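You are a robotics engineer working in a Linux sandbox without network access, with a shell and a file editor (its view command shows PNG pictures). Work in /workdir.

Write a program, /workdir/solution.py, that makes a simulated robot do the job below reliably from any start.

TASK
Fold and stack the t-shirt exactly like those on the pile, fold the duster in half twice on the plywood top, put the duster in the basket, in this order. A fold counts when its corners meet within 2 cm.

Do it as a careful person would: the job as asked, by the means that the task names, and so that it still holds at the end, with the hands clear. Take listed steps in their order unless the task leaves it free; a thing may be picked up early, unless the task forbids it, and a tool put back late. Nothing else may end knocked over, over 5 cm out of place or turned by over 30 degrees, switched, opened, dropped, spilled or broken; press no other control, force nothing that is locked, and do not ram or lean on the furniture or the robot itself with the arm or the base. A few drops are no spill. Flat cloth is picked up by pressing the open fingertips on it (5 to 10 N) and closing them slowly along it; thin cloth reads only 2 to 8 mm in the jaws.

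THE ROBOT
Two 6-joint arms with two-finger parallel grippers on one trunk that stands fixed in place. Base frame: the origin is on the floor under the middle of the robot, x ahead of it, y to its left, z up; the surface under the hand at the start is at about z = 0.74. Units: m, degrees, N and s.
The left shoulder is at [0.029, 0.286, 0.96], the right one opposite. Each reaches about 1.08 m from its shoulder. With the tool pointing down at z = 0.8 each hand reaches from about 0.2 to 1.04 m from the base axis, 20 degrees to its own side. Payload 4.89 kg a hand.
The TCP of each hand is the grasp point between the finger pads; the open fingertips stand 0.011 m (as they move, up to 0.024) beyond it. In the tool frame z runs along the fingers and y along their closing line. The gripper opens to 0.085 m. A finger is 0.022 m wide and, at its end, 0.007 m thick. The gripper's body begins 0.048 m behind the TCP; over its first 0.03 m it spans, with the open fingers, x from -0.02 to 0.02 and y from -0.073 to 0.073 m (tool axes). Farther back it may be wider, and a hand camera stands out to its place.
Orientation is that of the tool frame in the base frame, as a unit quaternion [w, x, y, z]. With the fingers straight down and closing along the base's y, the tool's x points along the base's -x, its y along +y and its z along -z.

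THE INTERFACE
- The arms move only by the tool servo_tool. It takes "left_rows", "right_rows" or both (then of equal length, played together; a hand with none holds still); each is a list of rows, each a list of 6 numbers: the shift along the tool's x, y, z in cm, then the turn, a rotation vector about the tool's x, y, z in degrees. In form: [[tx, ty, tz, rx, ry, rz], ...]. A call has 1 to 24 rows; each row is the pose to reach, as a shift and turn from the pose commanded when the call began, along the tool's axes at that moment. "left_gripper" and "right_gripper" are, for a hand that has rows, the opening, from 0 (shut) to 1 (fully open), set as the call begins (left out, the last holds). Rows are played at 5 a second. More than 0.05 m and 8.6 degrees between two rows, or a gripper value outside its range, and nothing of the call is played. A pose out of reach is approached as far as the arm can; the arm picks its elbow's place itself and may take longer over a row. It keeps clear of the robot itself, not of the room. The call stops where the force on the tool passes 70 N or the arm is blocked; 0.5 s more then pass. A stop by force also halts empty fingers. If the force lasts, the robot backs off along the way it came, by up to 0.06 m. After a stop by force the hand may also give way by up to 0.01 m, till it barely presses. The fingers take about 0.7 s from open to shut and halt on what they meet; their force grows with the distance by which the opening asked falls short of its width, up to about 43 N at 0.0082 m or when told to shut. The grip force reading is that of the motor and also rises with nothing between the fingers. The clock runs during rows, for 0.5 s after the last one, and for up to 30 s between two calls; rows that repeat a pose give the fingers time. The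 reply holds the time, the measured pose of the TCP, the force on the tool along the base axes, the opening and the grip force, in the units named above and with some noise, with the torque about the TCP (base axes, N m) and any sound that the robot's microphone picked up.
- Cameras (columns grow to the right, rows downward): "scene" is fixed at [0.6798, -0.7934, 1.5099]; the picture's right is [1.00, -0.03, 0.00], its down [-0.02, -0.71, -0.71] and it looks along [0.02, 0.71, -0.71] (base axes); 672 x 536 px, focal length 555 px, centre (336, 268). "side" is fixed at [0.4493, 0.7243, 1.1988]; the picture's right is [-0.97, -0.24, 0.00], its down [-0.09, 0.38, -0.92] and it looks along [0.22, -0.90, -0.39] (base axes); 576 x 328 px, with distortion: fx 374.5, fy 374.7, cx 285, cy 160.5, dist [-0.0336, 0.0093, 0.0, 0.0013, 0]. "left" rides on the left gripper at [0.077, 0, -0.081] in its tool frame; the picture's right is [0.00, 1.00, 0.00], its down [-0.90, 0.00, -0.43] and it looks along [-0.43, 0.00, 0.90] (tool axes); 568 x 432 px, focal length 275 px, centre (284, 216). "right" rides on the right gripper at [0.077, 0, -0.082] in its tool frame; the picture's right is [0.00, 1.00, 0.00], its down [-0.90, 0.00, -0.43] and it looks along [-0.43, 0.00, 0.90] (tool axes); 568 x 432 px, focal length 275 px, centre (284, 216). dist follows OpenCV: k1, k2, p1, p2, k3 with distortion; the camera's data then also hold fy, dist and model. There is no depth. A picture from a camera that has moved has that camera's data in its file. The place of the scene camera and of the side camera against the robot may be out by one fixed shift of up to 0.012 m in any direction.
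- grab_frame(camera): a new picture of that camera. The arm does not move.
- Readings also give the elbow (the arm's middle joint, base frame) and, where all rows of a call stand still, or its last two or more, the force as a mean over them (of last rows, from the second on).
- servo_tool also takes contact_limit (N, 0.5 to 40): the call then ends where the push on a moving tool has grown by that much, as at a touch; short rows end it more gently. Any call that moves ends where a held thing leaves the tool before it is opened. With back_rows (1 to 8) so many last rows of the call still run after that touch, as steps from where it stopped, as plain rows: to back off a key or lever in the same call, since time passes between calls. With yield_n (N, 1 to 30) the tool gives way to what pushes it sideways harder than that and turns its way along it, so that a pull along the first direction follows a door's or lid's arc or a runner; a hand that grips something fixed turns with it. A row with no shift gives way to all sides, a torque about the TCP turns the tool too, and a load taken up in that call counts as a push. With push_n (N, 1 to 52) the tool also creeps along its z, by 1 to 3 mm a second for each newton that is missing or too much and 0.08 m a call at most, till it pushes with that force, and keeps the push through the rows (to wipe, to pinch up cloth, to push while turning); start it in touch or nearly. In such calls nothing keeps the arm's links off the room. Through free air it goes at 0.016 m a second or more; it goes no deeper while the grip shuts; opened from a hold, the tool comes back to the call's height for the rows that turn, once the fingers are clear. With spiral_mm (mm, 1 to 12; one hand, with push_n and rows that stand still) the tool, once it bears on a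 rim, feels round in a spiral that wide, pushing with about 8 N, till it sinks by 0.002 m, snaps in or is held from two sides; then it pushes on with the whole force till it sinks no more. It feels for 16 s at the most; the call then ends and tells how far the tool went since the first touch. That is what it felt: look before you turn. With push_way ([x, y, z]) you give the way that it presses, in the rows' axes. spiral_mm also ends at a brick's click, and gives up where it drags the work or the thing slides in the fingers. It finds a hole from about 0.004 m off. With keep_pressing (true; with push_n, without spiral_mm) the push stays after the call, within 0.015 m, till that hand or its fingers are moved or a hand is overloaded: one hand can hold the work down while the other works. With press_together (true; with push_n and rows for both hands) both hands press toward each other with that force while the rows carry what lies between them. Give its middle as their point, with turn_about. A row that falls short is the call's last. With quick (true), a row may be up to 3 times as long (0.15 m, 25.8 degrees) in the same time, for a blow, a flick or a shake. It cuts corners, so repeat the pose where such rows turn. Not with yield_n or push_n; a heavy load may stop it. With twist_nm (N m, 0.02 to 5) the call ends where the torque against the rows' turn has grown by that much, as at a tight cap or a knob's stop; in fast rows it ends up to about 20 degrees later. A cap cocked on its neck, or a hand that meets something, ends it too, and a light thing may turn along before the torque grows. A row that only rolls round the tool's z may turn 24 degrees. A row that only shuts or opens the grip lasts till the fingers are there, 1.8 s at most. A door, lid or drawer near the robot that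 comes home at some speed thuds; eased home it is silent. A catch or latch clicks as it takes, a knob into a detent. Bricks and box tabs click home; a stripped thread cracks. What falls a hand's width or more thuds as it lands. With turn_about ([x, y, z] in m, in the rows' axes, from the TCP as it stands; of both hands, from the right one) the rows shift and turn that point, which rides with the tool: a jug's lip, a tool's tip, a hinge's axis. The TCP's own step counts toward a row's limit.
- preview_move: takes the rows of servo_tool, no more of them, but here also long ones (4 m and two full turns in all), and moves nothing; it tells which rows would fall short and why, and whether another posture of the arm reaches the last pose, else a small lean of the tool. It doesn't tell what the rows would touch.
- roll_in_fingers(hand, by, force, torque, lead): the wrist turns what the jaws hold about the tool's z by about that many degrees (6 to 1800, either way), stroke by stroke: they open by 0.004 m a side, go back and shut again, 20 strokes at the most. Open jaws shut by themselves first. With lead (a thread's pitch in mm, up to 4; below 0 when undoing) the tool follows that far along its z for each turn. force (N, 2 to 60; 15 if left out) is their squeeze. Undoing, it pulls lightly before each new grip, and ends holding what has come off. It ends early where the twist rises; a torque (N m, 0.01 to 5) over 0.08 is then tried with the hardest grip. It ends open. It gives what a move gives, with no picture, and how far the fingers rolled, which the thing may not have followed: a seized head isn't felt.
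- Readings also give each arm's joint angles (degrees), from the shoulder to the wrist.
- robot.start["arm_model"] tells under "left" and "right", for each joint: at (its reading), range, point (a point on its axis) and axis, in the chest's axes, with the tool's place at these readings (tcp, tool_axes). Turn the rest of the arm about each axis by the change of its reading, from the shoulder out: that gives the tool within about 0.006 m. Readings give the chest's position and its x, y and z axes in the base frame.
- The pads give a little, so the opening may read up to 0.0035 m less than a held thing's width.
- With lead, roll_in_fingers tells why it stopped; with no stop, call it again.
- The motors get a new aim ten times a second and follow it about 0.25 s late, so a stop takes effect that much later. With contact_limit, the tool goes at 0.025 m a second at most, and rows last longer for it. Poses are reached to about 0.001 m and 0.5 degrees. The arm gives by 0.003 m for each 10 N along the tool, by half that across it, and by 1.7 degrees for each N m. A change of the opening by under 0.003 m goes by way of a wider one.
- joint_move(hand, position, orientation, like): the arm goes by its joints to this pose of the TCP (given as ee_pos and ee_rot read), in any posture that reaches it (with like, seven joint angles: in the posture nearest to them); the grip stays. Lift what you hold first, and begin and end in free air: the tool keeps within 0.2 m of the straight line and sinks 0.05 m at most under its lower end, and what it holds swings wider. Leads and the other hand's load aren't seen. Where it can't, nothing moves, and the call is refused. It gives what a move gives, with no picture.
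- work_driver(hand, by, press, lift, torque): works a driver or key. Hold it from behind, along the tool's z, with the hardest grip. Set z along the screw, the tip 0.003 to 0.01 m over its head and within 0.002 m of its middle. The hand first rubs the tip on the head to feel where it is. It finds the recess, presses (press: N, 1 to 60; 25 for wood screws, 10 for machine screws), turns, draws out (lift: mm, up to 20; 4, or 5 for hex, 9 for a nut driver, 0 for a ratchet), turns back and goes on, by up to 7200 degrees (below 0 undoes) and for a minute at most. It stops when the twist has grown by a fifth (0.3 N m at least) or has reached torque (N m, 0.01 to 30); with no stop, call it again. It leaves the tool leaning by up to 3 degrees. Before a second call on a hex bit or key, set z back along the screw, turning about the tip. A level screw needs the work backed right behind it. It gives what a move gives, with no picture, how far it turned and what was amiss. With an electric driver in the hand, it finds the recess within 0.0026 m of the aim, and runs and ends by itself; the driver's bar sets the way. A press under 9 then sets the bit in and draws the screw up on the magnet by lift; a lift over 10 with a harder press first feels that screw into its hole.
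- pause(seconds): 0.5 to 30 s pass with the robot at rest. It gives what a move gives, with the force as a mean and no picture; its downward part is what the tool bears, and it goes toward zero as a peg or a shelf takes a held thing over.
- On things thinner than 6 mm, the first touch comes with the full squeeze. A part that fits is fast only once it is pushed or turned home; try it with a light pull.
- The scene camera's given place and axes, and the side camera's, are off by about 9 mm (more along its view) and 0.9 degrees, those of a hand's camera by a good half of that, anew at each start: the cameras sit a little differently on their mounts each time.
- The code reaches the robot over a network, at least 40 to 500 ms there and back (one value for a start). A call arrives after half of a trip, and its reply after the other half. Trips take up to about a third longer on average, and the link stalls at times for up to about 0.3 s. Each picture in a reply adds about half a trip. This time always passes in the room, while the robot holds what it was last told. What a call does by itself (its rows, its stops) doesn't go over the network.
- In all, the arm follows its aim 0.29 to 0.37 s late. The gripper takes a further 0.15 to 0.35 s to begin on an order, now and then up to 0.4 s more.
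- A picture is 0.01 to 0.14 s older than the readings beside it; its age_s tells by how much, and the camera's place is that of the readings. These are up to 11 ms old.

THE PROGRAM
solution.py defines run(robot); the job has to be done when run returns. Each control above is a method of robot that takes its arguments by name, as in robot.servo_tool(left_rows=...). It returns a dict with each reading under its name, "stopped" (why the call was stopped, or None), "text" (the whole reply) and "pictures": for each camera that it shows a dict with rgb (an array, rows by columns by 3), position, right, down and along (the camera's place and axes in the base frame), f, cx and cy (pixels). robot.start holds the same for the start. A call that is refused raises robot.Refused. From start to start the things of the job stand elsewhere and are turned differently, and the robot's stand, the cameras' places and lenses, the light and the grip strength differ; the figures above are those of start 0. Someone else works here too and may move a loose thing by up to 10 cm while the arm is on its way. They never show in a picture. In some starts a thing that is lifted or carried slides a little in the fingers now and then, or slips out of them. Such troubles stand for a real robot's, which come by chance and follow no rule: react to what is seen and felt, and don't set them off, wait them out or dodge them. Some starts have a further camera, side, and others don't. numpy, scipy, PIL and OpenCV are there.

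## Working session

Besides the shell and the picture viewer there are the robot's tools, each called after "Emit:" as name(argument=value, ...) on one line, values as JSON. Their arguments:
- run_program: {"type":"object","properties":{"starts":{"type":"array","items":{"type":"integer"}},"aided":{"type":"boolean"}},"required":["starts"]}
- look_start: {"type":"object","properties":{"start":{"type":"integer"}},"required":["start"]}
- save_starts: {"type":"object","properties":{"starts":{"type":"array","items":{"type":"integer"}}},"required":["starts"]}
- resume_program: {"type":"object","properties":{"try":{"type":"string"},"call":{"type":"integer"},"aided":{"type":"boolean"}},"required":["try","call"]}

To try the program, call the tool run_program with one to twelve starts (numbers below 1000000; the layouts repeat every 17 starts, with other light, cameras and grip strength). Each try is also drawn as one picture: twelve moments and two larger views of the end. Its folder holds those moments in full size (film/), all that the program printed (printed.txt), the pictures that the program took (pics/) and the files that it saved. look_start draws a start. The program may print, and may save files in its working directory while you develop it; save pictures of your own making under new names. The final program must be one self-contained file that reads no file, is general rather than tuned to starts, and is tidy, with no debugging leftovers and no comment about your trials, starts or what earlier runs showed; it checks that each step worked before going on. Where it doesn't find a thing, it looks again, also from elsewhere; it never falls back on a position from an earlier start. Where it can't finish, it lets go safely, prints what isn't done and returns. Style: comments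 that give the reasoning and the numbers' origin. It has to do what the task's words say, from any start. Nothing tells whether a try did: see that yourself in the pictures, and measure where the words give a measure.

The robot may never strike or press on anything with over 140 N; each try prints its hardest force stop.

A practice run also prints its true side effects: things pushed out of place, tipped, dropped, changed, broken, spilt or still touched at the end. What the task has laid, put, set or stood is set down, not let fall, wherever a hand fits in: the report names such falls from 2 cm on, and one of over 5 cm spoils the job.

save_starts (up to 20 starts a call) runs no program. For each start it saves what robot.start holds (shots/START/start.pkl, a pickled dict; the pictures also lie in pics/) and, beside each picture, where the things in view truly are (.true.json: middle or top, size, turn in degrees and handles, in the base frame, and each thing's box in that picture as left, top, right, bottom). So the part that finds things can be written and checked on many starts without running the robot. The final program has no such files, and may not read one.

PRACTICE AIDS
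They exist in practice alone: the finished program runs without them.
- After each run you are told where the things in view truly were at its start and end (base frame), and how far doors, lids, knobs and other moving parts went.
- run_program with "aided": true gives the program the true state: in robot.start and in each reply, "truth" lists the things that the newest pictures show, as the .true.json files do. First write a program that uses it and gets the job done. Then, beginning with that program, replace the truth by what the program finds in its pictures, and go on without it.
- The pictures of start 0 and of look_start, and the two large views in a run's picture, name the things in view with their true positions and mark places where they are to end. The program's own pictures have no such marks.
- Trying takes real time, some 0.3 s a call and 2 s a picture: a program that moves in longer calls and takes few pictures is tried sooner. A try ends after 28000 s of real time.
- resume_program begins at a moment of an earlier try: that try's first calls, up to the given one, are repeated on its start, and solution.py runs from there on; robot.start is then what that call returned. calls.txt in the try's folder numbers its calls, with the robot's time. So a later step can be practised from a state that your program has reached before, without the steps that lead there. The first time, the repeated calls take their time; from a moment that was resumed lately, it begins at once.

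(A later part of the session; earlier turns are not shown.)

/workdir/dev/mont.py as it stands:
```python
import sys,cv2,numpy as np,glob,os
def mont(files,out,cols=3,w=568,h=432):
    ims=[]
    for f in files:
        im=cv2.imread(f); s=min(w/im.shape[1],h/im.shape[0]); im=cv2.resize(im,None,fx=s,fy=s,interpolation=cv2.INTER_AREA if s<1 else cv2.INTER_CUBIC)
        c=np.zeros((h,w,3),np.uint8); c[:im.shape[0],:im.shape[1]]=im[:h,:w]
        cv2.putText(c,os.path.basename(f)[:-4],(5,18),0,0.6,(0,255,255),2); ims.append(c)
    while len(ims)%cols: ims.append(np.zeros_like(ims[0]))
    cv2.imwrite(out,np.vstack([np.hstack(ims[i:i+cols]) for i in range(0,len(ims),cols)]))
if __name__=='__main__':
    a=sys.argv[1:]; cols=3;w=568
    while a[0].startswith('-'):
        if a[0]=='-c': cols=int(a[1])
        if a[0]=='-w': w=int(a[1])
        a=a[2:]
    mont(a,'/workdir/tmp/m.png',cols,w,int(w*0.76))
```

Emit:
run_program(starts=[0,6,1,8], aided=true)

```text
start 0: the program crashed; ended at 175 s after 67 calls; force stops 0; side effects: none; picture: runs/009_start0/film.png
truly, at the start (base frame, m): orange t-shirt middle [0.593, -0.445, 0.742]; duster middle [0.831, 0.082, 0.745]; plywood top top [0.63, -0.675, 0.74], turned -90.0 degrees; wash basket top [0.832, 0.081, 0.744], turned -79.0 degrees; folded orange t-shirt middle [0.434, 0.091, 0.769], turned -89.0 degrees; folded orange t-shirt middle [0.451, 0.096, 0.749], turned -91.0 degrees
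truly, at the end (base frame, m): orange t-shirt middle [0.451, 0.073, 0.795]; duster middle [0.875, 0.089, 0.746]; plywood top top [0.63, -0.675, 0.74], turned -90.0 degrees; wash basket top [0.833, 0.083, 0.744], turned -79.0 degrees; basket middle [0.833, 0.083, 0.767], turned -79.0 degrees; light switch rocker middle [1.034, 0.0, 1.193], turned to 7.0 degrees (shut -7.0, open 7.0); folded orange t-shirt middle [0.433, 0.091, 0.769], turned -89.0 degrees; folded orange t-shirt middle [0.451, 0.096, 0.749], turned -91.0 degrees
truly, parts that move: light switch rocker turns from -7 (shut) to 7 (open) degrees: 7 at the start, 7 to 7 on the way, 7 at the end
Traceback (most recent call last):
  File "solution.py", line 228, in run
    shirt(b,P); duster(b,P)
                ~~~~~~^^^^^
  File "solution.py", line 199, in duster
    b.pinch(steps=P['dsteps'],width=P['dw']+0.005,right=pose(c,0,a))
    ~~~~~~~^^^^^^^^^^^^^^^^^^^^^^^^^^^^^^^^^^^^^^^^^^^^^^^^^^^^^^^^^
  File "solution.py", line 91, in pinch
    s.play({h:[low[h]] for h in spots},tag='press',push_n=force)
    ~~~~~~^^^^^^^^^^^^^^^^^^^^^^^^^^^^^^^^^^^^^^^^^^^^^^^^^^^^^^
  File "solution.py", line 61, in play
    s.servo(**a); s.log(tag)
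    ~~~~~~~^^^^^
  File "solution.py", line 51, in servo
    s.last=s.r.servo_tool(**k); s.n+=1; return s.last
           ~~~~~~~~~~~~~~^^^^^
Refused: row 1 steps farther than a row can; nothing moved

start 6: the program crashed; ended at 145 s after 67 calls; force stops 0; side effects: none; picture: runs/009_start6/film.png
truly, at the start (base frame, m): orange t-shirt middle [0.597, -0.445, 0.742]; duster middle [0.816, 0.069, 0.745]; plywood top top [0.63, -0.675, 0.74], turned -90.0 degrees; wash basket top [0.817, 0.068, 0.744], turned -92.0 degrees; folded orange t-shirt middle [0.433, 0.091, 0.769], turned -89.0 degrees; folded orange t-shirt middle [0.451, 0.096, 0.749], turned -91.0 degrees; basket middle [0.817, 0.068, 0.767], turned -92.0 degrees
truly, at the end (base frame, m): orange t-shirt middle [0.457, 0.102, 0.794]; duster middle [0.855, 0.067, 0.746]; plywood top top [0.63, -0.675, 0.74], turned -90.0 degrees; wash basket top [0.812, 0.068, 0.744], turned -92.0 degrees; basket middle [0.812, 0.068, 0.767], turned -92.0 degrees; light switch rocker middle [1.034, 0.0, 1.193], turned to 7.0 degrees (shut -7.0, open 7.0); folded orange t-shirt middle [0.433, 0.091, 0.769], turned -89.0 degrees; folded orange t-shirt middle [0.451, 0.096, 0.749], turned -91.0 degrees
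truly, parts that move: light switch rocker turns from -7 (shut) to 7 (open) degrees: 7 at the start, 7 to 7 on the way, 7 at the end
Traceback (most recent call last):
  File "solution.py", line 228, in run
    shirt(b,P); duster(b,P)
                ~~~~~~^^^^^
  File "solution.py", line 199, in duster
    b.pinch(steps=P['dsteps'],width=P['dw']+0.005,right=pose(c,0,a))
    ~~~~~~~^^^^^^^^^^^^^^^^^^^^^^^^^^^^^^^^^^^^^^^^^^^^^^^^^^^^^^^^^
  File "solution.py", line 91, in pinch
    s.play({h:[low[h]] for h in spots},tag='press',push_n=force)
    ~~~~~~^^^^^^^^^^^^^^^^^^^^^^^^^^^^^^^^^^^^^^^^^^^^^^^^^^^^^^
  File "solution.py", line 61, in play
    s.servo(**a); s.log(tag)
    ~~~~~~~^^^^^
  File "solution.py", line 51, in servo
    s.last=s.r.servo_tool(**k); s.n+=1; return s.last
           ~~~~~~~~~~~~~~^^^^^
Refused: row 1 steps farther than a row can; nothing moved

start 1: the program crashed; ended at 185 s after 80 calls; force stops 0; side effects: none; picture: runs/009_start1/film.png
truly, at the start (base frame, m): orange t-shirt middle [0.595, -0.475, 0.742]; duster middle [0.802, 0.101, 0.745]; plywood top top [0.63, -0.675, 0.74], turned -90.0 degrees; wash basket top [0.802, 0.099, 0.744], turned -94.0 degrees; folded orange t-shirt middle [0.433, 0.091, 0.769], turned -89.0 degrees; folded orange t-shirt middle [0.451, 0.096, 0.749], turned -91.0 degrees; basket middle [0.802, 0.099, 0.767], turned -94.0 degrees
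truly, at the end (base frame, m): orange t-shirt middle [0.462, 0.071, 0.799]; duster middle [0.84, 0.1, 0.746]; plywood top top [0.63, -0.675, 0.74], turned -90.0 degrees; wash basket top [0.799, 0.1, 0.744], turned -94.0 degrees; basket middle [0.799, 0.1, 0.767], turned -94.0 degrees; folded orange t-shirt middle [0.433, 0.091, 0.769], turned -89.0 degrees; light switch rocker middle [1.034, 0.0, 1.193], turned to 7.0 degrees (shut -7.0, open 7.0); folded orange t-shirt middle [0.451, 0.096, 0.749], turned -91.0 degrees
truly, parts that move: light switch rocker turns from -7 (shut) to 7 (open) degrees: 7 at the start, 7 to 7 on the way, 7 at the end
Traceback (most recent call last):
  File "solution.py", line 228, in run
    shirt(b,P); duster(b,P)
                ~~~~~~^^^^^
  File "solution.py", line 199, in duster
    b.pinch(steps=P['dsteps'],width=P['dw']+0.005,right=pose(c,0,a))
    ~~~~~~~^^^^^^^^^^^^^^^^^^^^^^^^^^^^^^^^^^^^^^^^^^^^^^^^^^^^^^^^^
  File "solution.py", line 91, in pinch
    s.play({h:[low[h]] for h in spots},tag='press',push_n=force)
    ~~~~~~^^^^^^^^^^^^^^^^^^^^^^^^^^^^^^^^^^^^^^^^^^^^^^^^^^^^^^
  File "solution.py", line 61, in play
    s.servo(**a); s.log(tag)
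    ~~~~~~~^^^^^
  File "solution.py", line 51, in servo
    s.last=s.r.servo_tool(**k); s.n+=1; return s.last
           ~~~~~~~~~~~~~~^^^^^
Refused: row 1 steps farther than a row can; nothing moved

start 8: the program crashed; ended at 146 s after 65 calls; force stops 0; side effects: none; picture: runs/009_start8/film.png
truly, at the start (base frame, m): orange t-shirt middle [0.595, -0.445, 0.742]; duster middle [0.852, 0.065, 0.745]; plywood top top [0.63, -0.675, 0.74], turned -90.0 degrees; wash basket top [0.853, 0.064, 0.744], turned -86.0 degrees; folded orange t-shirt middle [0.434, 0.091, 0.769], turned -89.0 degrees; folded orange t-shirt middle [0.451, 0.096, 0.749], turned -91.0 degrees
truly, at the end (base frame, m): orange t-shirt middle [0.612, -0.08, 0.776]; duster middle [0.888, 0.066, 0.746]; wash basket top [0.846, 0.064, 0.744], turned -86.0 degrees; basket middle [0.846, 0.064, 0.767], turned -86.0 degrees; light switch rocker middle [1.034, 0.0, 1.193], turned to 7.0 degrees (shut -7.0, open 7.0); folded orange t-shirt middle [0.434, 0.091, 0.769], turned -89.0 degrees; folded orange t-shirt middle [0.451, 0.096, 0.749], turned -91.0 degrees
truly, parts that move: light switch rocker turns from -7 (shut) to 7 (open) degrees: 7 at the start, 7 to 7 on the way, 7 at the end
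Traceback (most recent call last):
  File "solution.py", line 228, in run
    shirt(b,P); duster(b,P)
                ~~~~~~^^^^^
  File "solution.py", line 199, in duster
    b.pinch(steps=P['dsteps'],width=P['dw']+0.005,right=pose(c,0,a))
    ~~~~~~~^^^^^^^^^^^^^^^^^^^^^^^^^^^^^^^^^^^^^^^^^^^^^^^^^^^^^^^^^
  File "solution.py", line 91, in pinch
    s.play({h:[low[h]] for h in spots},tag='press',push_n=force)
    ~~~~~~^^^^^^^^^^^^^^^^^^^^^^^^^^^^^^^^^^^^^^^^^^^^^^^^^^^^^^
  File "solution.py", line 61, in play
    s.servo(**a); s.log(tag)
    ~~~~~~~^^^^^
  File "solution.py", line 51, in servo
    s.last=s.r.servo_tool(**k); s.n+=1; return s.last
           ~~~~~~~~~~~~~~^^^^^
Refused: row 1 steps farther than a row can; nothing moved
```

```bash
cd /workdir; cat runs/009_start6/log.txt | cut -c1-230 | sed -n '20,200p'
```

```text
#17 [813s t=47.0] open | l [0.687, -0.164, 0.775] e[0, 1, 3] F[0.01, 0.1, 0.01] o0.0301 | r [0.542, -0.805, 0.779] e[3, 2, 3] F[-0.16, -0.19, -0.1] o0.0301
#18 [836s t=48.8] up | l [0.685, -0.165, 0.896] e[-1, -1, 4] F[-0.4, -1.2, 0.2] o0.0301 | r [0.54, -0.804, 0.899] e[1, 3, 3] F[-0.9, 0.7, -0.2] o0.0301
#19 [839s t=52.6] look | l [0.502, 0.102, 1.213] e[-3, 2, 0] F[0.6, -0.9, -0.4] o0.085 | r [0.586, -0.447, 1.244] e[0, 3, 1] F[0.5, 0.0, 0.0] o0.085
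   truth orange t-shirt [0.515, -0.409, 0.746] [[0.284, -0.743, 0.753], [0.679, -0.774, 0.749], [0.772, -0.233, 0.743], [0.425, -0.102, 0.747]] 0.777
#21 [857s t=58.0] over | l [0.416, -0.43, 0.778] e[0, 0, 0] F[0.08, -0.04, -0.4] o0.0505 | r [0.548, -0.458, 0.78] e[2, 2, 2] F[0.27, -0.3, -0.43] o0.0504
#22 [873s t=59.0] press | l [0.416, -0.43, 0.772] e[1, 0, 0] F[-1.3, 1.3, 6.2] o0.0509 | r [0.545, -0.46, 0.771] e[-1, 0, -1] F[1.9, 0.1, 4.7] o0.051
#23 [904s t=61.0] close | l [0.416, -0.431, 0.771] e[1, -1, 0] F[-1.92, 0.19, 5.92] o0.0198 | r [0.545, -0.46, 0.769] e[-1, 0, -2] F[1.46, 0.3, 6.89] o0.0199
#24 [953s t=63.6] close | l [0.419, -0.431, 0.77] e[3, -1, -2] F[3.5, -0.92, 7.25] o0.0036 | r [0.543, -0.46, 0.768] e[-2, 0, -4] F[-3.4, 0.57, 7.91] o0.0026
#25 [1013s t=66.6] lift | l [0.426, -0.365, 1.158] e[0, 1, -4] F[7.5, -0.7, -1.1] o0.0036 | r [0.559, -0.401, 1.162] e[-4, 1, -1] F[-7.1, 1.5, -0.8] o0.0026
#28 [1101s t=71.4] carry | l [0.627, 0.162, 1.161] e[-3, -1, -2] F[1.4, -6.7, -1.4] o0.0031 | r [0.626, 0.025, 1.16] e[-4, 3, -2] F[-0.6, 7.1, -0.1] o0.0026
#31 [1199s t=76.0] lay | l [0.284, 0.162, 0.831] e[21, -1, 7] F[0.8, -6.7, 0.1] o0.0031 | r [0.275, 0.024, 0.831] e[12, 3, 6] F[1.3, 6.8, 0.4] o0.0026
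      !! left hand out of reach, approached as far as the arm can: row 17 (row 17: the arm would meet the robot's body; short by 0.01 m and 1.0 degrees)
      !! off left [16.6, -6.7, 0.0, 159.7, 168.5, 78.1, 18.1]
#32 [1241s t=78.5] open | l [0.284, 0.162, 0.831] e[0, 0, 0] F[0.14, -1.1, -0.04] o0.0353 | r [0.276, 0.024, 0.831] e[12, 3, 7] F[0.31, 1.01, 0.24] o0.0357
#33 [1264s t=80.2] up | l [0.284, 0.161, 0.952] e[0, -1, 1] F[0.7, 0.3, 0.7] o0.0353 | r [0.274, 0.02, 0.95] e[11, -2, 6] F[-0.3, -0.5, 0.3] o0.0357
#34 [1268s t=84.2] look | l [0.505, 0.099, 1.214] e[0, -1, 1] F[0.6, -0.6, 0.9] o0.0854 | r [0.602, -0.447, 1.246] e[16, 3, 3] F[0.4, 0.8, -0.1] o0.0851
      !! off right [-15.3, 17.8, 0.0, 51.2, 54.0, 94.1, -14.9]
   truth orange t-shirt [0.457, 0.102, 0.794] [[0.267, 0.163, 0.797], [0.285, 0.02, 0.791], [0.622, -0.021, 0.755], [0.566, 0.293, 0.748]] 0.822
#38 [1274s t=88.5] to | l [0.72, 0.173, 1.016] e[0, 0, 2] F[-0.2, -1.0, 0.4] o0.0854 | r [0.708, -0.027, 1.015] e[1, -1, 1] F[1.6, -0.6, 0.6] o0.0851
#39 [1277s t=91.0] over | l [0.721, 0.176, 0.781] e[1, 3, 1] F[0.2, -0.08, -0.37] o0.0506 | r [0.707, -0.027, 0.78] e[0, -1, 0] F[0.19, 0.21, -0.49] o0.05
#40 [1279s t=92.0] press | l [0.72, 0.173, 0.77] e[0, 0, -3] F[0.0, -0.1, 0.9] o0.0506 | r [0.708, -0.026, 0.77] e[0, 0, -3] F[0.1, -0.2, 0.9] o0.05
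#41 [1285s t=94.4] close | l [0.72, 0.173, 0.769] e[0, 0, -4] F[-0.77, 0.31, 7.04] o0.0249 | r [0.708, -0.026, 0.769] e[0, 0, -4] F[0.46, 0.39, 7.12] o0.0249
#42 [1303s t=100.4] close | l [0.721, 0.173, 0.769] e[1, -1, -4] F[0.21, 0.08, 7.14] o0.0 | r [0.708, -0.026, 0.77] e[1, 0, -4] F[-0.19, -0.3, 6.57] o0.0
#43 [1307s t=101.6] lift | l [0.722, 0.175, 0.785] e[-26, 0, -299] F[0.3, 0.5, -1.8] o0.0 | r [0.709, -0.03, 0.786] e[-25, 2, -298] F[0.7, -0.1, -0.8] o0.0
      !! stopped in row 3 (right hand): the held thing left the tool; the commanded pose is now the measured one
      !! off left [9.5, 42.5, 0.0, 86.1, 128.2, 90.5, 6.3]
      !! off right [20.8, 48.1, 0.0, 75.2, 123.4, 90.0, 24.4]
#46 [1313s t=105.9] carry | l [0.648, -0.147, 0.988] e[-2, -1, -1] F[0.5, 0.7, -0.7] o0.0 | r [0.648, -0.354, 0.988] e[-2, 1, -1] F[-0.1, -0.1, -0.3] o0.0
#47 [1317s t=109.7] lay | l [0.398, -0.146, 0.772] e[-2, 0, 0] F[0.3, -0.4, -0.9] o0.0 | r [0.398, -0.352, 0.774] e[-3, 2, 2] F[0.0, -0.4, -0.2] o0.0
#48 [1319s t=110.6] press | l [0.398, -0.145, 0.771] e[-2, 1, -1] F[0.1, 0.7, 0.4] o0.0 | r [0.398, -0.352, 0.773] e[-2, 2, 1] F[0.3, -0.6, -0.4] o0.0
#49 [1320s t=112.6] spread | l [0.398, -0.145, 0.77] e[-2, 1, -2] F[-0.8, -0.1, 0.3] o0.0545 | r [0.399, -0.353, 0.772] e[-1, 1, -1] F[-0.9, -0.2, -0.1] o0.0549
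#50 [1322s t=114.3] up | l [0.399, -0.146, 0.894] e[-1, 0, 2] F[0.7, -0.4, 0.3] o0.0545 | r [0.4, -0.355, 0.891] e[0, -1, -1] F[0.5, 0.1, -0.2] o0.0549
#51 [1326s t=116.9] look | l [0.552, 0.099, 1.063] e[-3, -1, -1] F[-1.2, 0.3, -0.3] o0.0848 | r [0.535, -0.251, 0.984] e[-2, -1, 1] F[-0.1, 0.5, 0.4] o0.0849
   truth duster [0.814, 0.072, 0.745] [[0.689, -0.066, 0.745], [0.936, -0.085, 0.745], [0.951, 0.205, 0.746], [0.7, 0.215, 0.745]] 0.749
#53 [1331s t=120.8] to | l [0.827, 0.187, 0.965] e[-2, 1, 1] F[0.1, 0.0, -0.2] o0.0848 | r [0.808, -0.05, 0.966] e[-2, 1, 2] F[0.2, 1.1, 0.6] o0.0849
#54 [1333s t=123.1] over | l [0.828, 0.187, 0.778] e[0, 1, 1] F[0.34, -0.04, 0.05] o0.0445 | r [0.81, -0.052, 0.779] e[0, 0, 2] F[0.29, 0.07, -0.47] o0.0452
#55 [1335s t=124.1] press | l [0.828, 0.186, 0.769] e[0, -1, -2] F[0.1, 0.7, 2.3] o0.0451 | r [0.81, -0.051, 0.769] e[0, 0, -2] F[-0.5, -1.3, 3.7] o0.0449
#56 [1341s t=126.1] close | l [0.83, 0.185, 0.771] e[1, -1, 0] F[-1.33, -0.14, 8.18] o0.0235 | r [0.811, -0.051, 0.771] e[1, 1, 0] F[1.32, 0.02, 7.95] o0.0232
#57 [1362s t=131.7] close | l [0.829, 0.185, 0.771] e[1, -1, 0] F[-0.72, 0.02, 7.24] o0.0023 | r [0.811, -0.051, 0.771] e[1, 1, 0] F[-0.06, -0.32, 7.25] o0.0024
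#58 [1370s t=133.8] lift | l [0.945, 0.179, 0.882] e[-1, -1, 1] F[0.3, -3.1, 0.6] o0.0023 | r [0.926, -0.062, 0.881] e[0, 2, -1] F[0.6, 2.8, 0.1] o0.0024
#61 [1385s t=137.0] lay | l [0.814, 0.189, 0.773] e[1, -1, 0] F[-0.1, -3.5, -0.2] o0.0023 | r [0.794, -0.053, 0.772] e[0, 1, -1] F[0.5, 3.5, -0.5] o0.0024
#62 [1391s t=138.8] open | l [0.814, 0.191, 0.774] e[1, 1, 1] F[-0.54, -0.79, 2.64] o0.0254 | r [0.794, -0.054, 0.774] e[0, -1, 1] F[0.21, 0.6, 2.05] o0.0252
#63 [1399s t=140.6] up | l [0.814, 0.19, 0.891] e[1, 0, -3] F[0.2, 0.4, 0.2] o0.0254 | r [0.793, -0.052, 0.891] e[-1, 1, -2] F[0.0, -0.4, 0.3] o0.0257
#64 [1403s t=143.2] look | l [0.656, 0.136, 0.995] e[101, 36, -69] F[0.1, 0.7, -0.2] o0.0852 | r [0.86, 0.014, 0.946] e[-45, -49, -37] F[-0.3, 0.0, -0.7] o0.0852
      !! right hand out of reach, approached as far as the arm can: row 9 (row 9: joint 3 at its end (1 is at the shoulder); short by 0.004 m and 2.0 degrees)
      !! off right [19.3, 71.5, 0.0, 5.6, 80.2, 87.2, 57.9]
      !! off left [12.3, 21.6, 0.0, 86.9, 112.0, 86.0, 45.9]
   truth duster [0.855, 0.067, 0.746] [[0.777, -0.068, 0.745], [0.901, -0.087, 0.747], [0.928, 0.201, 0.748], [0.804, 0.216, 0.754]] 0.758
#66 [1406s t=145.2] over | l [0.656, 0.135, 0.995] e[0, 0, 0] F[-0.5, 0.9, 0.0] o0.0852 | r [0.856, 0.026, 0.931] e[3, -40, 155] F[0.2, 0.0, 0.0] o0.0506
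      !! right hand out of reach, approached as far as the arm can: row 2 (row 2: joint 3 at its end (1 is at the shoulder); short by 0.01 m and 4.0 degrees)
      !! off right [20.3, 74.7, 0.0, 1.2, 78.5, 88.1, 52.0]
```

```bash
cd /workdir && ls runs/009_start6/pics/*.png runs/009_start1/pics/*.png | xargs -n1 basename | tr '\n' ' '; for s in 0 1 8; do echo; grep -E "truth|!!" runs/009_start$s/log.txt | cut -c1-250; done
```

```text
000_left.png 000_right.png 000_scene.png 000_side.png 014_right.png 028_right.png 037_side.png 038_scene.png 045_right.png 054_side.png 055_scene.png 057_side.png 058_scene.png 065_right.png 066_left.png 067_side.png 076_scene.png 077_side.png 085_right.png 094_side.png 095_right.png 101_right.png 000_left.png 000_right.png 000_scene.png 000_side.png 014_right.png 028_right.png 036_side.png 037_scene.png 039_side.png 040_scene.png 047_right.png 048_left.png 049_side.png 058_scene.png 059_side.png 068_right.png 077_side.png 078_right.png 084_right.png 
   truth orange t-shirt [0.523, -0.442, 0.744] [[0.272, -0.762, 0.749], [0.648, -0.834, 0.742], [0.863, -0.32, 0.742], [0.417, -0.119, 0.749]] 0.772
   truth orange t-shirt [0.489, -0.432, 0.746] [[0.279, -0.766, 0.751], [0.549, -0.808, 0.751], [0.684, -0.171, 0.751], [0.413, -0.123, 0.75]] 0.768
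      !! left hand out of reach, approached as far as the arm can: row 17 (row 17: the arm would meet the robot's body; short by 0.007 m and 0.0 degrees)
      !! off left [15.8, -11.0, 0.0, 159.4, 162.3, 81.3, 16.7]
      !! off right [-15.4, 18.3, 0.0, 50.6, 53.8, 93.8, -14.9]
   truth orange t-shirt [0.451, 0.073, 0.795] [[0.271, 0.175, 0.796], [0.275, -0.012, 0.798], [0.558, -0.107, 0.756], [0.555, 0.264, 0.759]] 0.829
      !! stopped in row 3 (right hand): the held thing left the tool; the commanded pose is now the measured one
      !! off left [4.8, 41.2, 0.0, 88.4, 132.2, 80.7, 104.4]
      !! off right [14.6, 52.8, 0.0, 65.3, 118.4, 80.4, 95.3]
   truth duster [0.831, 0.081, 0.745] [[0.69, 0.203, 0.745], [0.735, -0.079, 0.745], [0.983, -0.046, 0.745], [0.937, 0.24, 0.746]] 0.746
      !! right hand out of reach, approached as far as the arm can: row 5 (row 5: joint 3 at its end (1 is at the shoulder); short by 0.015 m and 6.0 degrees)
      !! off right [16.3, 74.0, 0.0, 3.9, 76.4, 81.4, 77.9]
      !! off left [7.3, 33.3, 0.0, 75.4, 107.1, 82.8, 73.5]
   truth duster [0.875, 0.089, 0.746] [[0.794, 0.223, 0.759], [0.83, -0.058, 0.753], [0.953, -0.049, 0.747], [0.916, 0.238, 0.748]] 0.76
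      !! right hand out of reach, approached as far as the arm can: row 2 (row 2: joint 3 at its end (1 is at the shoulder); short by 0.007 m and 4.0 degrees)
      !! off right [17.1, 75.8, 0.0, 1.1, 75.9, 82.5, 71.7]

   truth orange t-shirt [0.52, -0.463, 0.744] [[0.278, -0.716, 0.754], [0.798, -0.701, 0.742], [0.783, -0.144, 0.742], [0.426, -0.068, 0.755]] 0.759
   truth orange t-shirt [0.482, -0.452, 0.746] [[0.287, -0.719, 0.75], [0.55, -0.771, 0.753], [0.695, -0.123, 0.747], [0.416, -0.072, 0.743]] 0.762
   truth orange t-shirt [0.519, -0.261, 0.759] [[0.462, -0.087, 0.749], [0.422, -0.413, 0.751], [0.669, -0.375, 0.745], [0.636, -0.097, 0.751]] 0.797
   truth orange t-shirt [0.462, 0.071, 0.799] [[0.272, 0.003, 0.799], [0.624, -0.057, 0.771], [0.619, 0.201, 0.762], [0.296, 0.185, 0.793]] 0.841
      !! stopped in row 3 (left hand): the held thing left the tool; the commanded pose is now the measured one
      !! off left [6.6, 40.0, 0.0, 91.1, 131.2, 90.0, 1.0]
      !! off right [24.0, 48.8, 0.0, 73.9, 122.5, 90.2, 30.1]
   truth duster [0.8, 0.101, 0.745] [[0.669, -0.031, 0.745], [0.916, -0.06, 0.745], [0.942, 0.229, 0.746], [0.69, 0.251, 0.745]] 0.748
      !! right hand out of reach, approached as far as the arm can: row 10 (row 10: joint 3 at its end (1 is at the shoulder); short by 0.008 m and 4.0 degrees)
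      !! off right [21.6, 73.6, 0.0, 1.4, 77.9, 88.0, 60.1]
      !! off left [11.5, 20.3, 0.0, 87.7, 110.3, 85.4, 42.2]
   truth duster [0.84, 0.1, 0.746] [[0.759, -0.031, 0.752], [0.883, -0.055, 0.747], [0.918, 0.233, 0.748], [0.796, 0.252, 0.759]] 0.759
      !! right hand out of reach, approached as far as the arm can: row 2 (row 2: joint 3 at its end (1 is at the shoulder); short by 0.021 m and 7.0 degrees)
      !! off right [22.0, 73.9, 0.0, 1.9, 78.6, 87.8, 57.4]

   truth orange t-shirt [0.525, -0.437, 0.744] [[0.274, -0.756, 0.752], [0.644, -0.838, 0.742], [0.877, -0.332, 0.742], [0.417, -0.109, 0.754]] 0.764
   truth orange t-shirt [0.492, -0.431, 0.746] [[0.282, -0.758, 0.752], [0.544, -0.817, 0.746], [0.696, -0.178, 0.741], [0.415, -0.118, 0.747]] 0.762
      !! stopped in row 18 (right hand): the held thing left the tool; the commanded pose is now the measured one
      !! off left [12.2, 11.7, 0.0, 77.5, 97.1, 72.4, 24.2]
      !! off right [16.7, 22.7, 0.0, 61.2, 85.9, 69.1, 5.8]
   truth orange t-shirt [0.613, -0.08, 0.776] [[0.482, -0.215, 0.754], [0.61, -0.353, 0.745], [0.773, -0.116, 0.791], [0.581, 0.14, 0.789]] 0.841
   truth duster [0.851, 0.065, 0.745] [[0.721, 0.201, 0.745], [0.738, -0.086, 0.745], [0.991, -0.077, 0.745], [0.973, 0.212, 0.746]] 0.746
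      !! right hand out of reach, approached as far as the arm can: row 8 (row 8: joint 3 at its end (1 is at the shoulder); short by 0.01 m and 5.0 degrees)
      !! off right [17.7, 74.7, 0.0, 1.8, 83.4, 86.5, 62.5]
      !! off left [11.9, 24.5, 0.0, 85.2, 115.8, 87.0, 55.3]
   truth duster [0.888, 0.066, 0.746] [[0.816, 0.208, 0.756], [0.831, -0.077, 0.753], [0.956, -0.079, 0.747], [0.941, 0.21, 0.748]] 0.757
      !! right hand out of reach, approached as far as the arm can: row 2 (row 2: joint 3 at its end (1 is at the shoulder); short by 0.015 m and 7.0 degrees)
      !! off right [18.0, 75.2, 0.0, 1.3, 83.0, 86.5, 59.3]
```

```bash
cd /workdir && python3 dev/mont.py -c 4 -w 480 runs/009_start6/pics/{014_right,028_right,036_side,048_left,049_side,077_side,078_right,084_right}.png runs/009_start0/pics/{028_right,048_left,049_side,084_right}.png 2>&1 || ls runs/009_start0/pics runs/009_start6/pics
```

```text
[ WARN:0@0.166] global loadsave.cpp:275 findDecoder imread_('runs/009_start0/pics/048_left.png'): can't open/read file: check file path/integrity
Traceback (most recent call last):
  File "/workdir/dev/mont.py", line 16, in <module>
    mont(a,'/workdir/tmp/m.png',cols,w,int(w*0.76))
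    ~~~~^^^^^^^^^^^^^^^^^^^^^^^^^^^^^^^^^^^^^^^^^^^
  File "/workdir/dev/mont.py", line 5, in mont
    im=cv2.imread(f); s=min(w/im.shape[1],h/im.shape[0]); im=cv2.resize(im,None,fx=s,fy=s,interpolation=cv2.INTER_AREA if s<1 else cv2.INTER_CUBIC)
                              ^^^^^^^^
AttributeError: 'NoneType' object has no attribute 'shape'
runs/009_start0/pics:
000_left.json
000_left.png
000_right.json
000_right.png
000_scene.json
000_scene.png
000_side.json
000_side.png
014_right.json
014_right.png
028_right.json
028_right.png
037_side.json
037_side.png
038_scene.json
038_scene.png
040_side.json
040_side.png
042_scene.json
042_scene.png
049_right.json
049_right.png
050_left.json
050_left.png
051_side.json
051_side.png
060_scene.json
060_scene.png
061_side.json
061_side.png
070_right.json
070_right.png
078_side.json
078_side.png
079_right.json
079_right.png
086_right.json
086_right.png

runs/009_start6/pics:
000_left.json
000_left.png
000_right.json
000_right.png
000_scene.json
000_scene.png
000_side.json
000_side.png
014_right.json
014_right.png
028_right.json
028_right.png
036_side.json
036_side.png
037_scene.json
037_scene.png
039_side.json
039_side.png
040_scene.json
040_scene.png
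047_right.json
047_right.png
048_left.json
048_left.png
049_side.json
049_side.png
058_scene.json
058_scene.png
059_side.json
059_side.png
068_right.json
068_right.png
077_side.json
077_side.png
078_right.json
078_right.png
084_right.json
084_right.png
```

```bash
cd /workdir && python3 dev/mont.py -c 4 -w 480 runs/009_start6/pics/{014_right,028_right,036_side,048_left,077_side,078_right,084_right}.png runs/009_start0/pics/{014_right,028_right,037_side,050_left,086_right}.png
```

```text
(no output)
```

View /workdir/tmp/m.png

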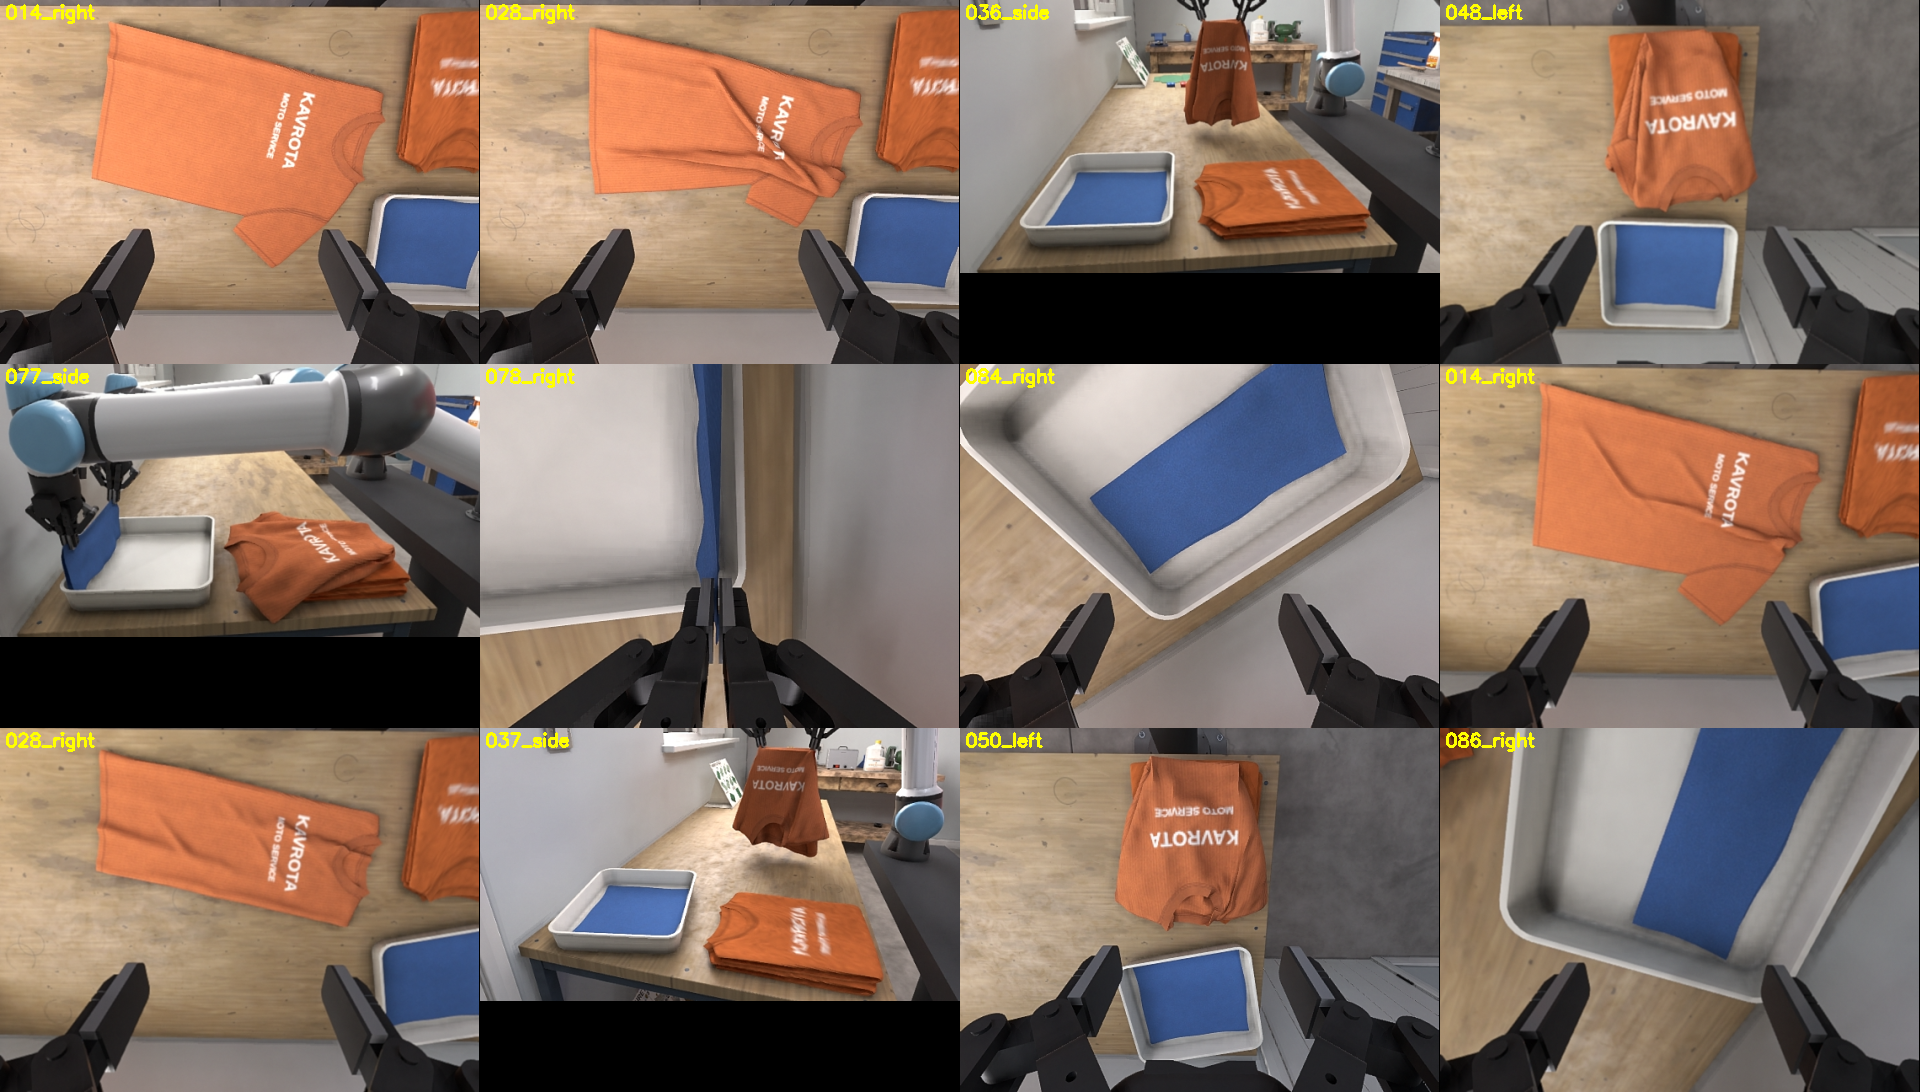

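```bash
cd /workdir && for s in 6 0; do echo == $s; head -21 runs/009_start$s/log.txt | cut -c1-200; done; for s in 0 1 8; do echo == $s; grep -E "close" runs/009_start$s/log.txt | cut -c1-200 | awk 'NR%1==0' | sed -E 's/e\[[^]]*\]//g'; done
```

```text
== 6
#1 [4s t=4.8] over | l [0.483, -0.154, 0.776] e[-1, -1, 0] F[0.1, -0.12, -0.21] o0.0404 | r [0.431, -0.778, 0.778] e[1, 1, 2] F[-0.13, -0.01, -0.42] o0.04
#2 [9s t=5.7] press | l [0.484, -0.153, 0.766] e[0, 0, -3] F[-0.5, -0.2, 0.8] o0.0404 | r [0.43, -0.779, 0.767] e[0, 0, -2] F[0.0, 0.5, 0.3] o0.04
#3 [43s t=7.9] close | l [0.485, -0.154, 0.766] e[1, -1, -3] F[1.0, -0.53, 6.63] o0.0197 | r [0.43, -0.779, 0.766] e[0, 0, -3] F[0.02, -0.97, 7.17] o0.0181
#4 [110s t=10.3] close | l [0.485, -0.154, 0.766] e[1, -1, -3] F[-0.23, -0.4, 7.15] o0.0036 | r [0.43, -0.779, 0.766] e[0, 0, -3] F[-0.24, 1.67, 6.93] o0.0044
#5 [210s t=13.6] lift | l [0.7, -0.173, 1.024] e[0, 1, 1] F[-1.0, -2.7, -0.6] o0.0036 | r [0.552, -0.809, 1.023] e[-1, 2, -1] F[0.3, 2.2, 0.1] o0.0044
#6 [307s t=17.2] lay | l [0.42, -0.115, 0.773] e[0, 0, -1] F[-0.6, -1.3, 0.8] o0.0036 | r [0.274, -0.746, 0.774] e[-1, 0, 0] F[1.3, 1.7, -1.0] o0.0044
#7 [340s t=19.2] open | l [0.42, -0.115, 0.773] e[0, 0, -1] F[0.04, -0.76, -0.19] o0.0303 | r [0.273, -0.747, 0.774] e[-1, 0, 0] F[0.2, 0.52, -0.15] o0.0304
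#8 [357s t=20.9] up | l [0.42, -0.114, 0.894] e[-1, 1, 0] F[0.1, 1.3, -0.8] o0.0303 | r [0.274, -0.746, 0.893] e[-1, 0, -1] F[0.0, -0.1, 0.1] o0.0304
#9 [361s t=25.8] look | l [0.507, 0.099, 1.212] e[2, -1, -2] F[0.4, 0.7, 0.9] o0.0849 | r [0.586, -0.45, 1.243] e[0, 0, 0] F[0.3, -0.6, 0.4] o0.0852
   truth orange t-shirt [0.529, -0.431, 0.744] [[0.273, -0.742, 0.748], [0.635, -0.835, 0.742], [0.885, -0.342, 0.741], [0.424, -0.1, 0.751]] 0.761
#11 [372s t=30.8] over | l [0.681, -0.186, 0.774] e[0, 0, -2] F[0.53, 0.16, -0.13] o0.0398 | r [0.539, -0.798, 0.777] e[0, -1, 1] F[0.2, 0.03, -0.09] o0.0405
#12 [380s t=31.7] press | l [0.681, -0.186, 0.766] e[0, 0, -3] F[-0.4, 0.2, 0.5] o0.0398 | r [0.539, -0.797, 0.766] e[0, 0, -3] F[0.1, -0.1, 0.8] o0.0405
#13 [416s t=33.9] close | l [0.681, -0.186, 0.766] e[0, -1, -3] F[0.16, 0.24, 6.79] o0.0194 | r [0.54, -0.797, 0.767] e[0, 0, -2] F[-0.56, 0.45, 7.57] o0.0177
#14 [614s t=39.9] close | l [0.681, -0.186, 0.766] e[0, -1, -3] F[-1.24, 0.74, 6.87] o0.0042 | r [0.54, -0.798, 0.767] e[1, 0, -2] F[-0.99, 0.87, 6.59] o0.0072
#15 [676s t=41.4] lift | l [0.661, -0.172, 0.822] e[217, -52, -185] F[0.7, 0.6, -1.2] o0.0042 | r [0.516, -0.802, 0.824] e[217, -50, -183] F[-0.7, -0.2, -0.7] o0.0
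      !! stopped in row 5 (right hand): the held thing left the tool; the commanded pose is now the measured one
      !! off left [35.4, 58.1, 0.0, 49.8, 107.6, 90.1, 112.4]
      !! off right [-53.0, 27.3, 0.0, 106.5, 134.0, 89.9, 50.0]
#16 [768s t=44.2] lay | l [0.688, -0.164, 0.775] e[0, 1, 3] F[-0.6, -0.5, 0.4] o0.0035 | r [0.541, -0.806, 0.778] e[2, 1, 2] F[-1.1, 0.2, -0.2] o0.0
#17 [813s t=47.0] open | l [0.687, -0.164, 0.775] e[0, 1, 3] F[0.01, 0.1, 0.01] o0.0301 | r [0.542, -0.805, 0.779] e[3, 2, 3] F[-0.16, -0.19, -0.1] o0.0301
#18 [836s t=48.8] up | l [0.685, -0.165, 0.896] e[-1, -1, 4] F[-0.4, -1.2, 0.2] o0.0301 | r [0.54, -0.804, 0.899] e[1, 3, 3] F[-0.9, 0.7, -0.2] o0.0301
== 0
#1 [4s t=5.4] over | l [0.417, -0.186, 0.775] e[0, 0, -1] F[0.35, -0.19, -0.05] o0.0401 | r [0.508, -0.808, 0.779] e[1, 0, 3] F[0.35, -0.16, -0.35] o0.0403
#2 [11s t=6.7] press | l [0.418, -0.187, 0.766] e[0, 0, -3] F[-0.8, -0.2, 0.6] o0.0401 | r [0.506, -0.809, 0.767] e[-1, -1, -2] F[1.0, -0.6, 0.0] o0.0403
#3 [49s t=9.2] close | l [0.418, -0.187, 0.766] e[1, 0, -3] F[0.02, -1.11, 6.93] o0.0193 | r [0.507, -0.809, 0.766] e[0, -1, -3] F[-0.31, -1.04, 7.1] o0.0179
#4 [163s t=15.5] close | l [0.418, -0.186, 0.766] e[1, 0, -3] F[-0.91, 0.26, 7.29] o0.0045 | r [0.508, -0.809, 0.766] e[1, 0, -3] F[-0.83, 1.48, 6.71] o0.0042
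#5 [261s t=19.6] lift | l [0.7, -0.172, 1.024] e[0, 0, 0] F[-1.0, -2.1, -1.1] o0.004 | r [0.551, -0.813, 1.023] e[-1, 0, -1] F[1.0, 3.3, -1.0] o0.0042
#6 [365s t=24.2] lay | l [0.422, -0.112, 0.771] e[3, 0, -2] F[-0.6, -2.5, 0.0] o0.0034 | r [0.273, -0.748, 0.774] e[1, 1, 1] F[0.7, 2.3, -0.6] o0.0035
#7 [396s t=26.6] open | l [0.422, -0.112, 0.771] e[3, 0, -2] F[0.1, -0.43, 0.2] o0.0295 | r [0.272, -0.748, 0.774] e[0, 1, 2] F[0.12, 0.41, -0.17] o0.0303
#8 [414s t=28.7] up | l [0.42, -0.112, 0.892] e[1, 1, -1] F[0.2, 0.9, -0.4] o0.0295 | r [0.273, -0.748, 0.893] e[0, 0, 1] F[-0.2, 0.8, 0.1] o0.0303
#9 [419s t=33.1] look | l [0.505, 0.102, 1.212] e[0, 2, -1] F[-0.1, 0.5, 0.6] o0.085 | r [0.586, -0.451, 1.245] e[0, -1, 2] F[0.9, -0.1, 0.2] o0.0852
   truth orange t-shirt [0.523, -0.442, 0.744] [[0.272, -0.762, 0.749], [0.648, -0.834, 0.742], [0.863, -0.32, 0.742], [0.417, -0.119, 0.749]] 0.772
#11 [436s t=38.8] over | l [0.683, -0.185, 0.774] e[2, 0, -2] F[0.29, 0.08, -0.38] o0.0399 | r [0.538, -0.798, 0.774] e[-1, -1, -2] F[0.05, -0.37, -0.42] o0.0398
#12 [452s t=40.2] press | l [0.681, -0.185, 0.766] e[0, 0, -3] F[-0.6, 0.2, 0.4] o0.0399 | r [0.539, -0.797, 0.767] e[0, 0, -2] F[0.4, 0.3, 0.2] o0.0398
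#13 [486s t=42.6] close | l [0.68, -0.186, 0.766] e[0, 0, -3] F[-2.02, 0.63, 8.16] o0.0206 | r [0.539, -0.797, 0.767] e[0, 0, -2] F[-1.05, -0.9, 7.18] o0.0173
#14 [673s t=48.9] close | l [0.68, -0.186, 0.766] e[0, -1, -3] F[-0.9, 0.42, 6.89] o0.0044 | r [0.539, -0.797, 0.766] e[0, 0, -3] F[-1.17, 1.3, 7.65] o0.0035
#15 [768s t=52.4] lift | l [0.444, -0.12, 1.004] e[0, -2, -3] F[-0.5, -2.0, -1.0] o0.0041 | r [0.3, -0.753, 1.007] e[2, 2, 0] F[0.1, 1.3, -0.3] o0.0035
#16 [896s t=56.4] lay | l [0.688, -0.158, 0.767] e[-1, 0, -1] F[-0.9, -2.2, 1.3] o0.0035 | r [0.539, -0.808, 0.774] e[-1, 3, -1] F[0.0, 1.1, 0.2] o0.0031
#17 [944s t=58.7] open | l [0.689, -0.157, 0.768] e[-1, 1, 0] F[-0.65, -1.28, 3.08] o0.03 | r [0.539, -0.808, 0.774] e[-1, 3, -1] F[0.37, 0.45, -0.04] o0.0305
#18 [963s t=60.8] up | l [0.689, -0.158, 0.886] e[-1, 0, -2] F[-0.1, 0.0, -0.5] o0.0297 | r [0.54, -0.81, 0.894] e[-1, 0, 0] F[0.5, -0.4, -0.2] o0.0305
#19 [967s t=64.9] look | l [0.505, 0.102, 1.211] e[0, 2, -2] F[-0.4, -0.1, -0.3] o0.0851 | r [0.587, -0.45, 1.24] e[1, 0, -3] F[0.5, -0.1, 0.4] o0.085
   truth orange t-shirt [0.489, -0.432, 0.746] [[0.279, -0.766, 0.751], [0.549, -0.808, 0.751], [0.684, -0.171, 0.751], [0.413, -0.123, 0.75]] 0.768
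#21 [986s t=71.0] over | l [0.396, -0.425, 0.777] e[-1, 0, -1] F[0.17, 0.09, -0.1] o0.0504 | r [0.565, -0.465, 0.778] e[1, -1, 0] F[0.25, -0.05, -0.32] o0.0505
== 0
#3 [49s t=9.2] close | l [0.418, -0.187, 0.766]  F[0.02, -1.11, 6.93] o0.0193 | r [0.507, -0.809, 0.766]  F[-0.31, -1.04, 7.1] o0.0179
#4 [163s t=15.5] close | l [0.418, -0.186, 0.766]  F[-0.91, 0.26, 7.29] o0.0045 | r [0.508, -0.809, 0.766]  F[-0.83, 1.48, 6.71] o0.0042
#13 [486s t=42.6] close | l [0.68, -0.186, 0.766]  F[-2.02, 0.63, 8.16] o0.0206 | r [0.539, -0.797, 0.767]  F[-1.05, -0.9, 7.18] o0.0173
#14 [673s t=48.9] close | l [0.68, -0.186, 0.766]  F[-0.9, 0.42, 6.89] o0.0044 | r [0.539, -0.797, 0.766]  F[-1.17, 1.3, 7.65] o0.0035
#23 [1108s t=78.6] close | l [0.397, -0.427, 0.77]  F[-1.93, 0.74, 6.7] o0.0196 | r [0.565, -0.465, 0.771]  F[1.14, 0.26, 7.35] o0.0198
#24 [1216s t=84.9] close | l [0.398, -0.426, 0.769]  F[-0.31, 1.18, 6.92] o0.0023 | r [0.563, -0.465, 0.769]  F[-2.02, 0.1, 7.94] o0.0031
#41 [1505s t=120.6] close | l [0.735, 0.188, 0.771]  F[-0.44, 0.6, 2.65] o0.0251 | r [0.774, -0.051, 0.77]  F[0.07, -0.92, 4.27] o0.0254
#42 [1514s t=122.9] close | l [0.736, 0.187, 0.771]  F[0.34, 0.09, 7.13] o0.0 | r [0.775, -0.05, 0.771]  F[-0.04, 0.05, 7.17] o0.0001
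#56 [1561s t=154.6] close | l [0.821, 0.197, 0.771]  F[-0.54, -0.09, 6.99] o0.0255 | r [0.852, -0.037, 0.771]  F[0.85, 0.01, 7.52] o0.0235
#57 [1572s t=157.2] close | l [0.821, 0.197, 0.771]  F[-0.58, 0.38, 6.8] o0.0021 | r [0.852, -0.037, 0.771]  F[0.98, -0.03, 7.09] o0.0023
== 1
#3 [43s t=7.7] close | l [0.458, -0.129, 0.766]  F[0.38, -0.03, 6.36] o0.0194 | r [0.459, -0.756, 0.766]  F[-0.65, 0.87, 7.58] o0.0201
#4 [118s t=10.2] close | l [0.458, -0.129, 0.766]  F[-0.36, 1.03, 7.25] o0.0044 | r [0.459, -0.756, 0.766]  F[0.92, 0.33, 6.76] o0.0041
#13 [470s t=33.7] close | l [0.687, -0.154, 0.766]  F[-1.27, 0.8, 7.7] o0.0199 | r [0.546, -0.766, 0.766]  F[-0.96, -0.07, 6.9] o0.0181
#14 [522s t=36.3] close | l [0.688, -0.154, 0.766]  F[-1.13, 0.75, 7.15] o0.0041 | r [0.546, -0.767, 0.766]  F[-0.79, 0.97, 6.59] o0.0042
#23 [877s t=63.0] close | l [0.402, -0.427, 0.77]  F[-1.21, 0.46, 7.19] o0.0201 | r [0.558, -0.463, 0.771]  F[0.88, -0.41, 7.15] o0.0198
#24 [989s t=69.0] close | l [0.403, -0.427, 0.769]  F[-0.46, -0.28, 7.08] o0.0042 | r [0.558, -0.463, 0.768]  F[1.18, -1.04, 6.6] o0.0023
#35 [1311s t=95.6] close | l [0.63, -0.143, 0.768]  F[0.69, 0.2, 7.5] o0.0206 | r [0.48, -0.124, 0.771]  F[-0.96, -0.58, 6.05] o0.0187
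#36 [1455s t=101.6] close | l [0.63, -0.143, 0.767]  F[0.6, 0.4, 6.94] o0.0035 | r [0.481, -0.125, 0.77]  F[1.7, -1.74, 7.74] o0.0051
#54 [1732s t=132.8] close | l [0.709, 0.209, 0.769]  F[-0.53, 0.0, 3.67] o0.0254 | r [0.69, 0.01, 0.77]  F[0.06, 0.8, 3.06] o0.0256
#55 [1762s t=138.8] close | l [0.71, 0.209, 0.769]  F[-0.32, 0.22, 6.4] o0.0002 | r [0.69, 0.01, 0.77]  F[-0.44, 0.33, 6.99] o0.0
#69 [1807s t=164.8] close | l [0.819, 0.215, 0.77]  F[-0.81, 0.43, 7.39] o0.0234 | r [0.791, -0.021, 0.771]  F[0.95, -0.36, 6.88] o0.0239
#70 [1830s t=170.8] close | l [0.819, 0.215, 0.771]  F[0.87, 0.35, 6.66] o0.0024 | r [0.791, -0.02, 0.771]  F[-0.53, -0.17, 7.22] o0.0033
== 8
#3 [47s t=8.2] close | l [0.451, -0.168, 0.766]  F[0.67, -0.26, 7.26] o0.0181 | r [0.466, -0.796, 0.766]  F[-0.18, -0.76, 7.28] o0.0183
#4 [128s t=10.8] close | l [0.451, -0.168, 0.766]  F[-0.53, -1.3, 7.67] o0.0035 | r [0.466, -0.796, 0.766]  F[-0.39, 0.91, 7.36] o0.0039
#13 [362s t=33.6] close | l [0.68, -0.186, 0.766]  F[-0.49, -1.08, 7.97] o0.0196 | r [0.539, -0.798, 0.766]  F[-0.92, 0.69, 7.39] o0.0188
#14 [470s t=39.6] close | l [0.68, -0.186, 0.766]  F[-0.69, 0.97, 6.96] o0.0027 | r [0.54, -0.798, 0.766]  F[-0.35, 1.13, 6.42] o0.0035
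#23 [906s t=65.9] close | l [0.43, -0.434, 0.77]  F[-1.77, 1.37, 6.4] o0.0203 | r [0.531, -0.457, 0.767]  F[1.93, -0.24, 6.4] o0.0215
#24 [1004s t=71.8] close | l [0.43, -0.434, 0.768]  F[-1.19, 0.16, 6.28] o0.0013 | r [0.53, -0.456, 0.768]  F[-1.26, -0.18, 7.64] o0.0013
#41 [1260s t=105.4] close | l [0.747, 0.16, 0.769]  F[0.31, 0.28, 6.45] o0.0002 | r [0.754, -0.041, 0.769]  F[-1.14, -0.68, 7.21] o0.0
#55 [1310s t=132.9] close | l [0.852, 0.182, 0.771]  F[0.16, 0.15, 7.31] o0.0025 | r [0.86, -0.056, 0.771]  F[1.3, 0.39, 6.69] o0.0024
```

```bash
cd /workdir && python3 dev/mont.py -c 4 -w 480 runs/009_start1/pics/{014_right,028_right,037_side,045_right,054_side,057_side,066_left,067_side}.png runs/009_start8/pics/{012,024}_right.png runs/009_start8/pics/03[0-9]_s*.png 2>&1 | tail -1; ls runs/009_start8/pics/*.png | xargs -n1 basename | tr '\n' ' '
```

```text
AttributeError: 'NoneType' object has no attribute 'shape'
000_left.png 000_right.png 000_scene.png 000_side.png 014_right.png 028_right.png 037_side.png 038_scene.png 040_side.png 041_scene.png 048_right.png 049_left.png 050_side.png 058_scene.png 059_side.png 068_right.png 075_side.png 076_right.png 082_right.png 
```

```bash
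cd /workdir && python3 dev/mont.py -c 4 -w 480 runs/007_start6/pics/{035_right,045_side,049_side,052_side,059_left,060_side}.png runs/009_start1/pics/{014_right,028_right,037_side,045_right,057_side,066_left}.png
```

```text
(no output)
```

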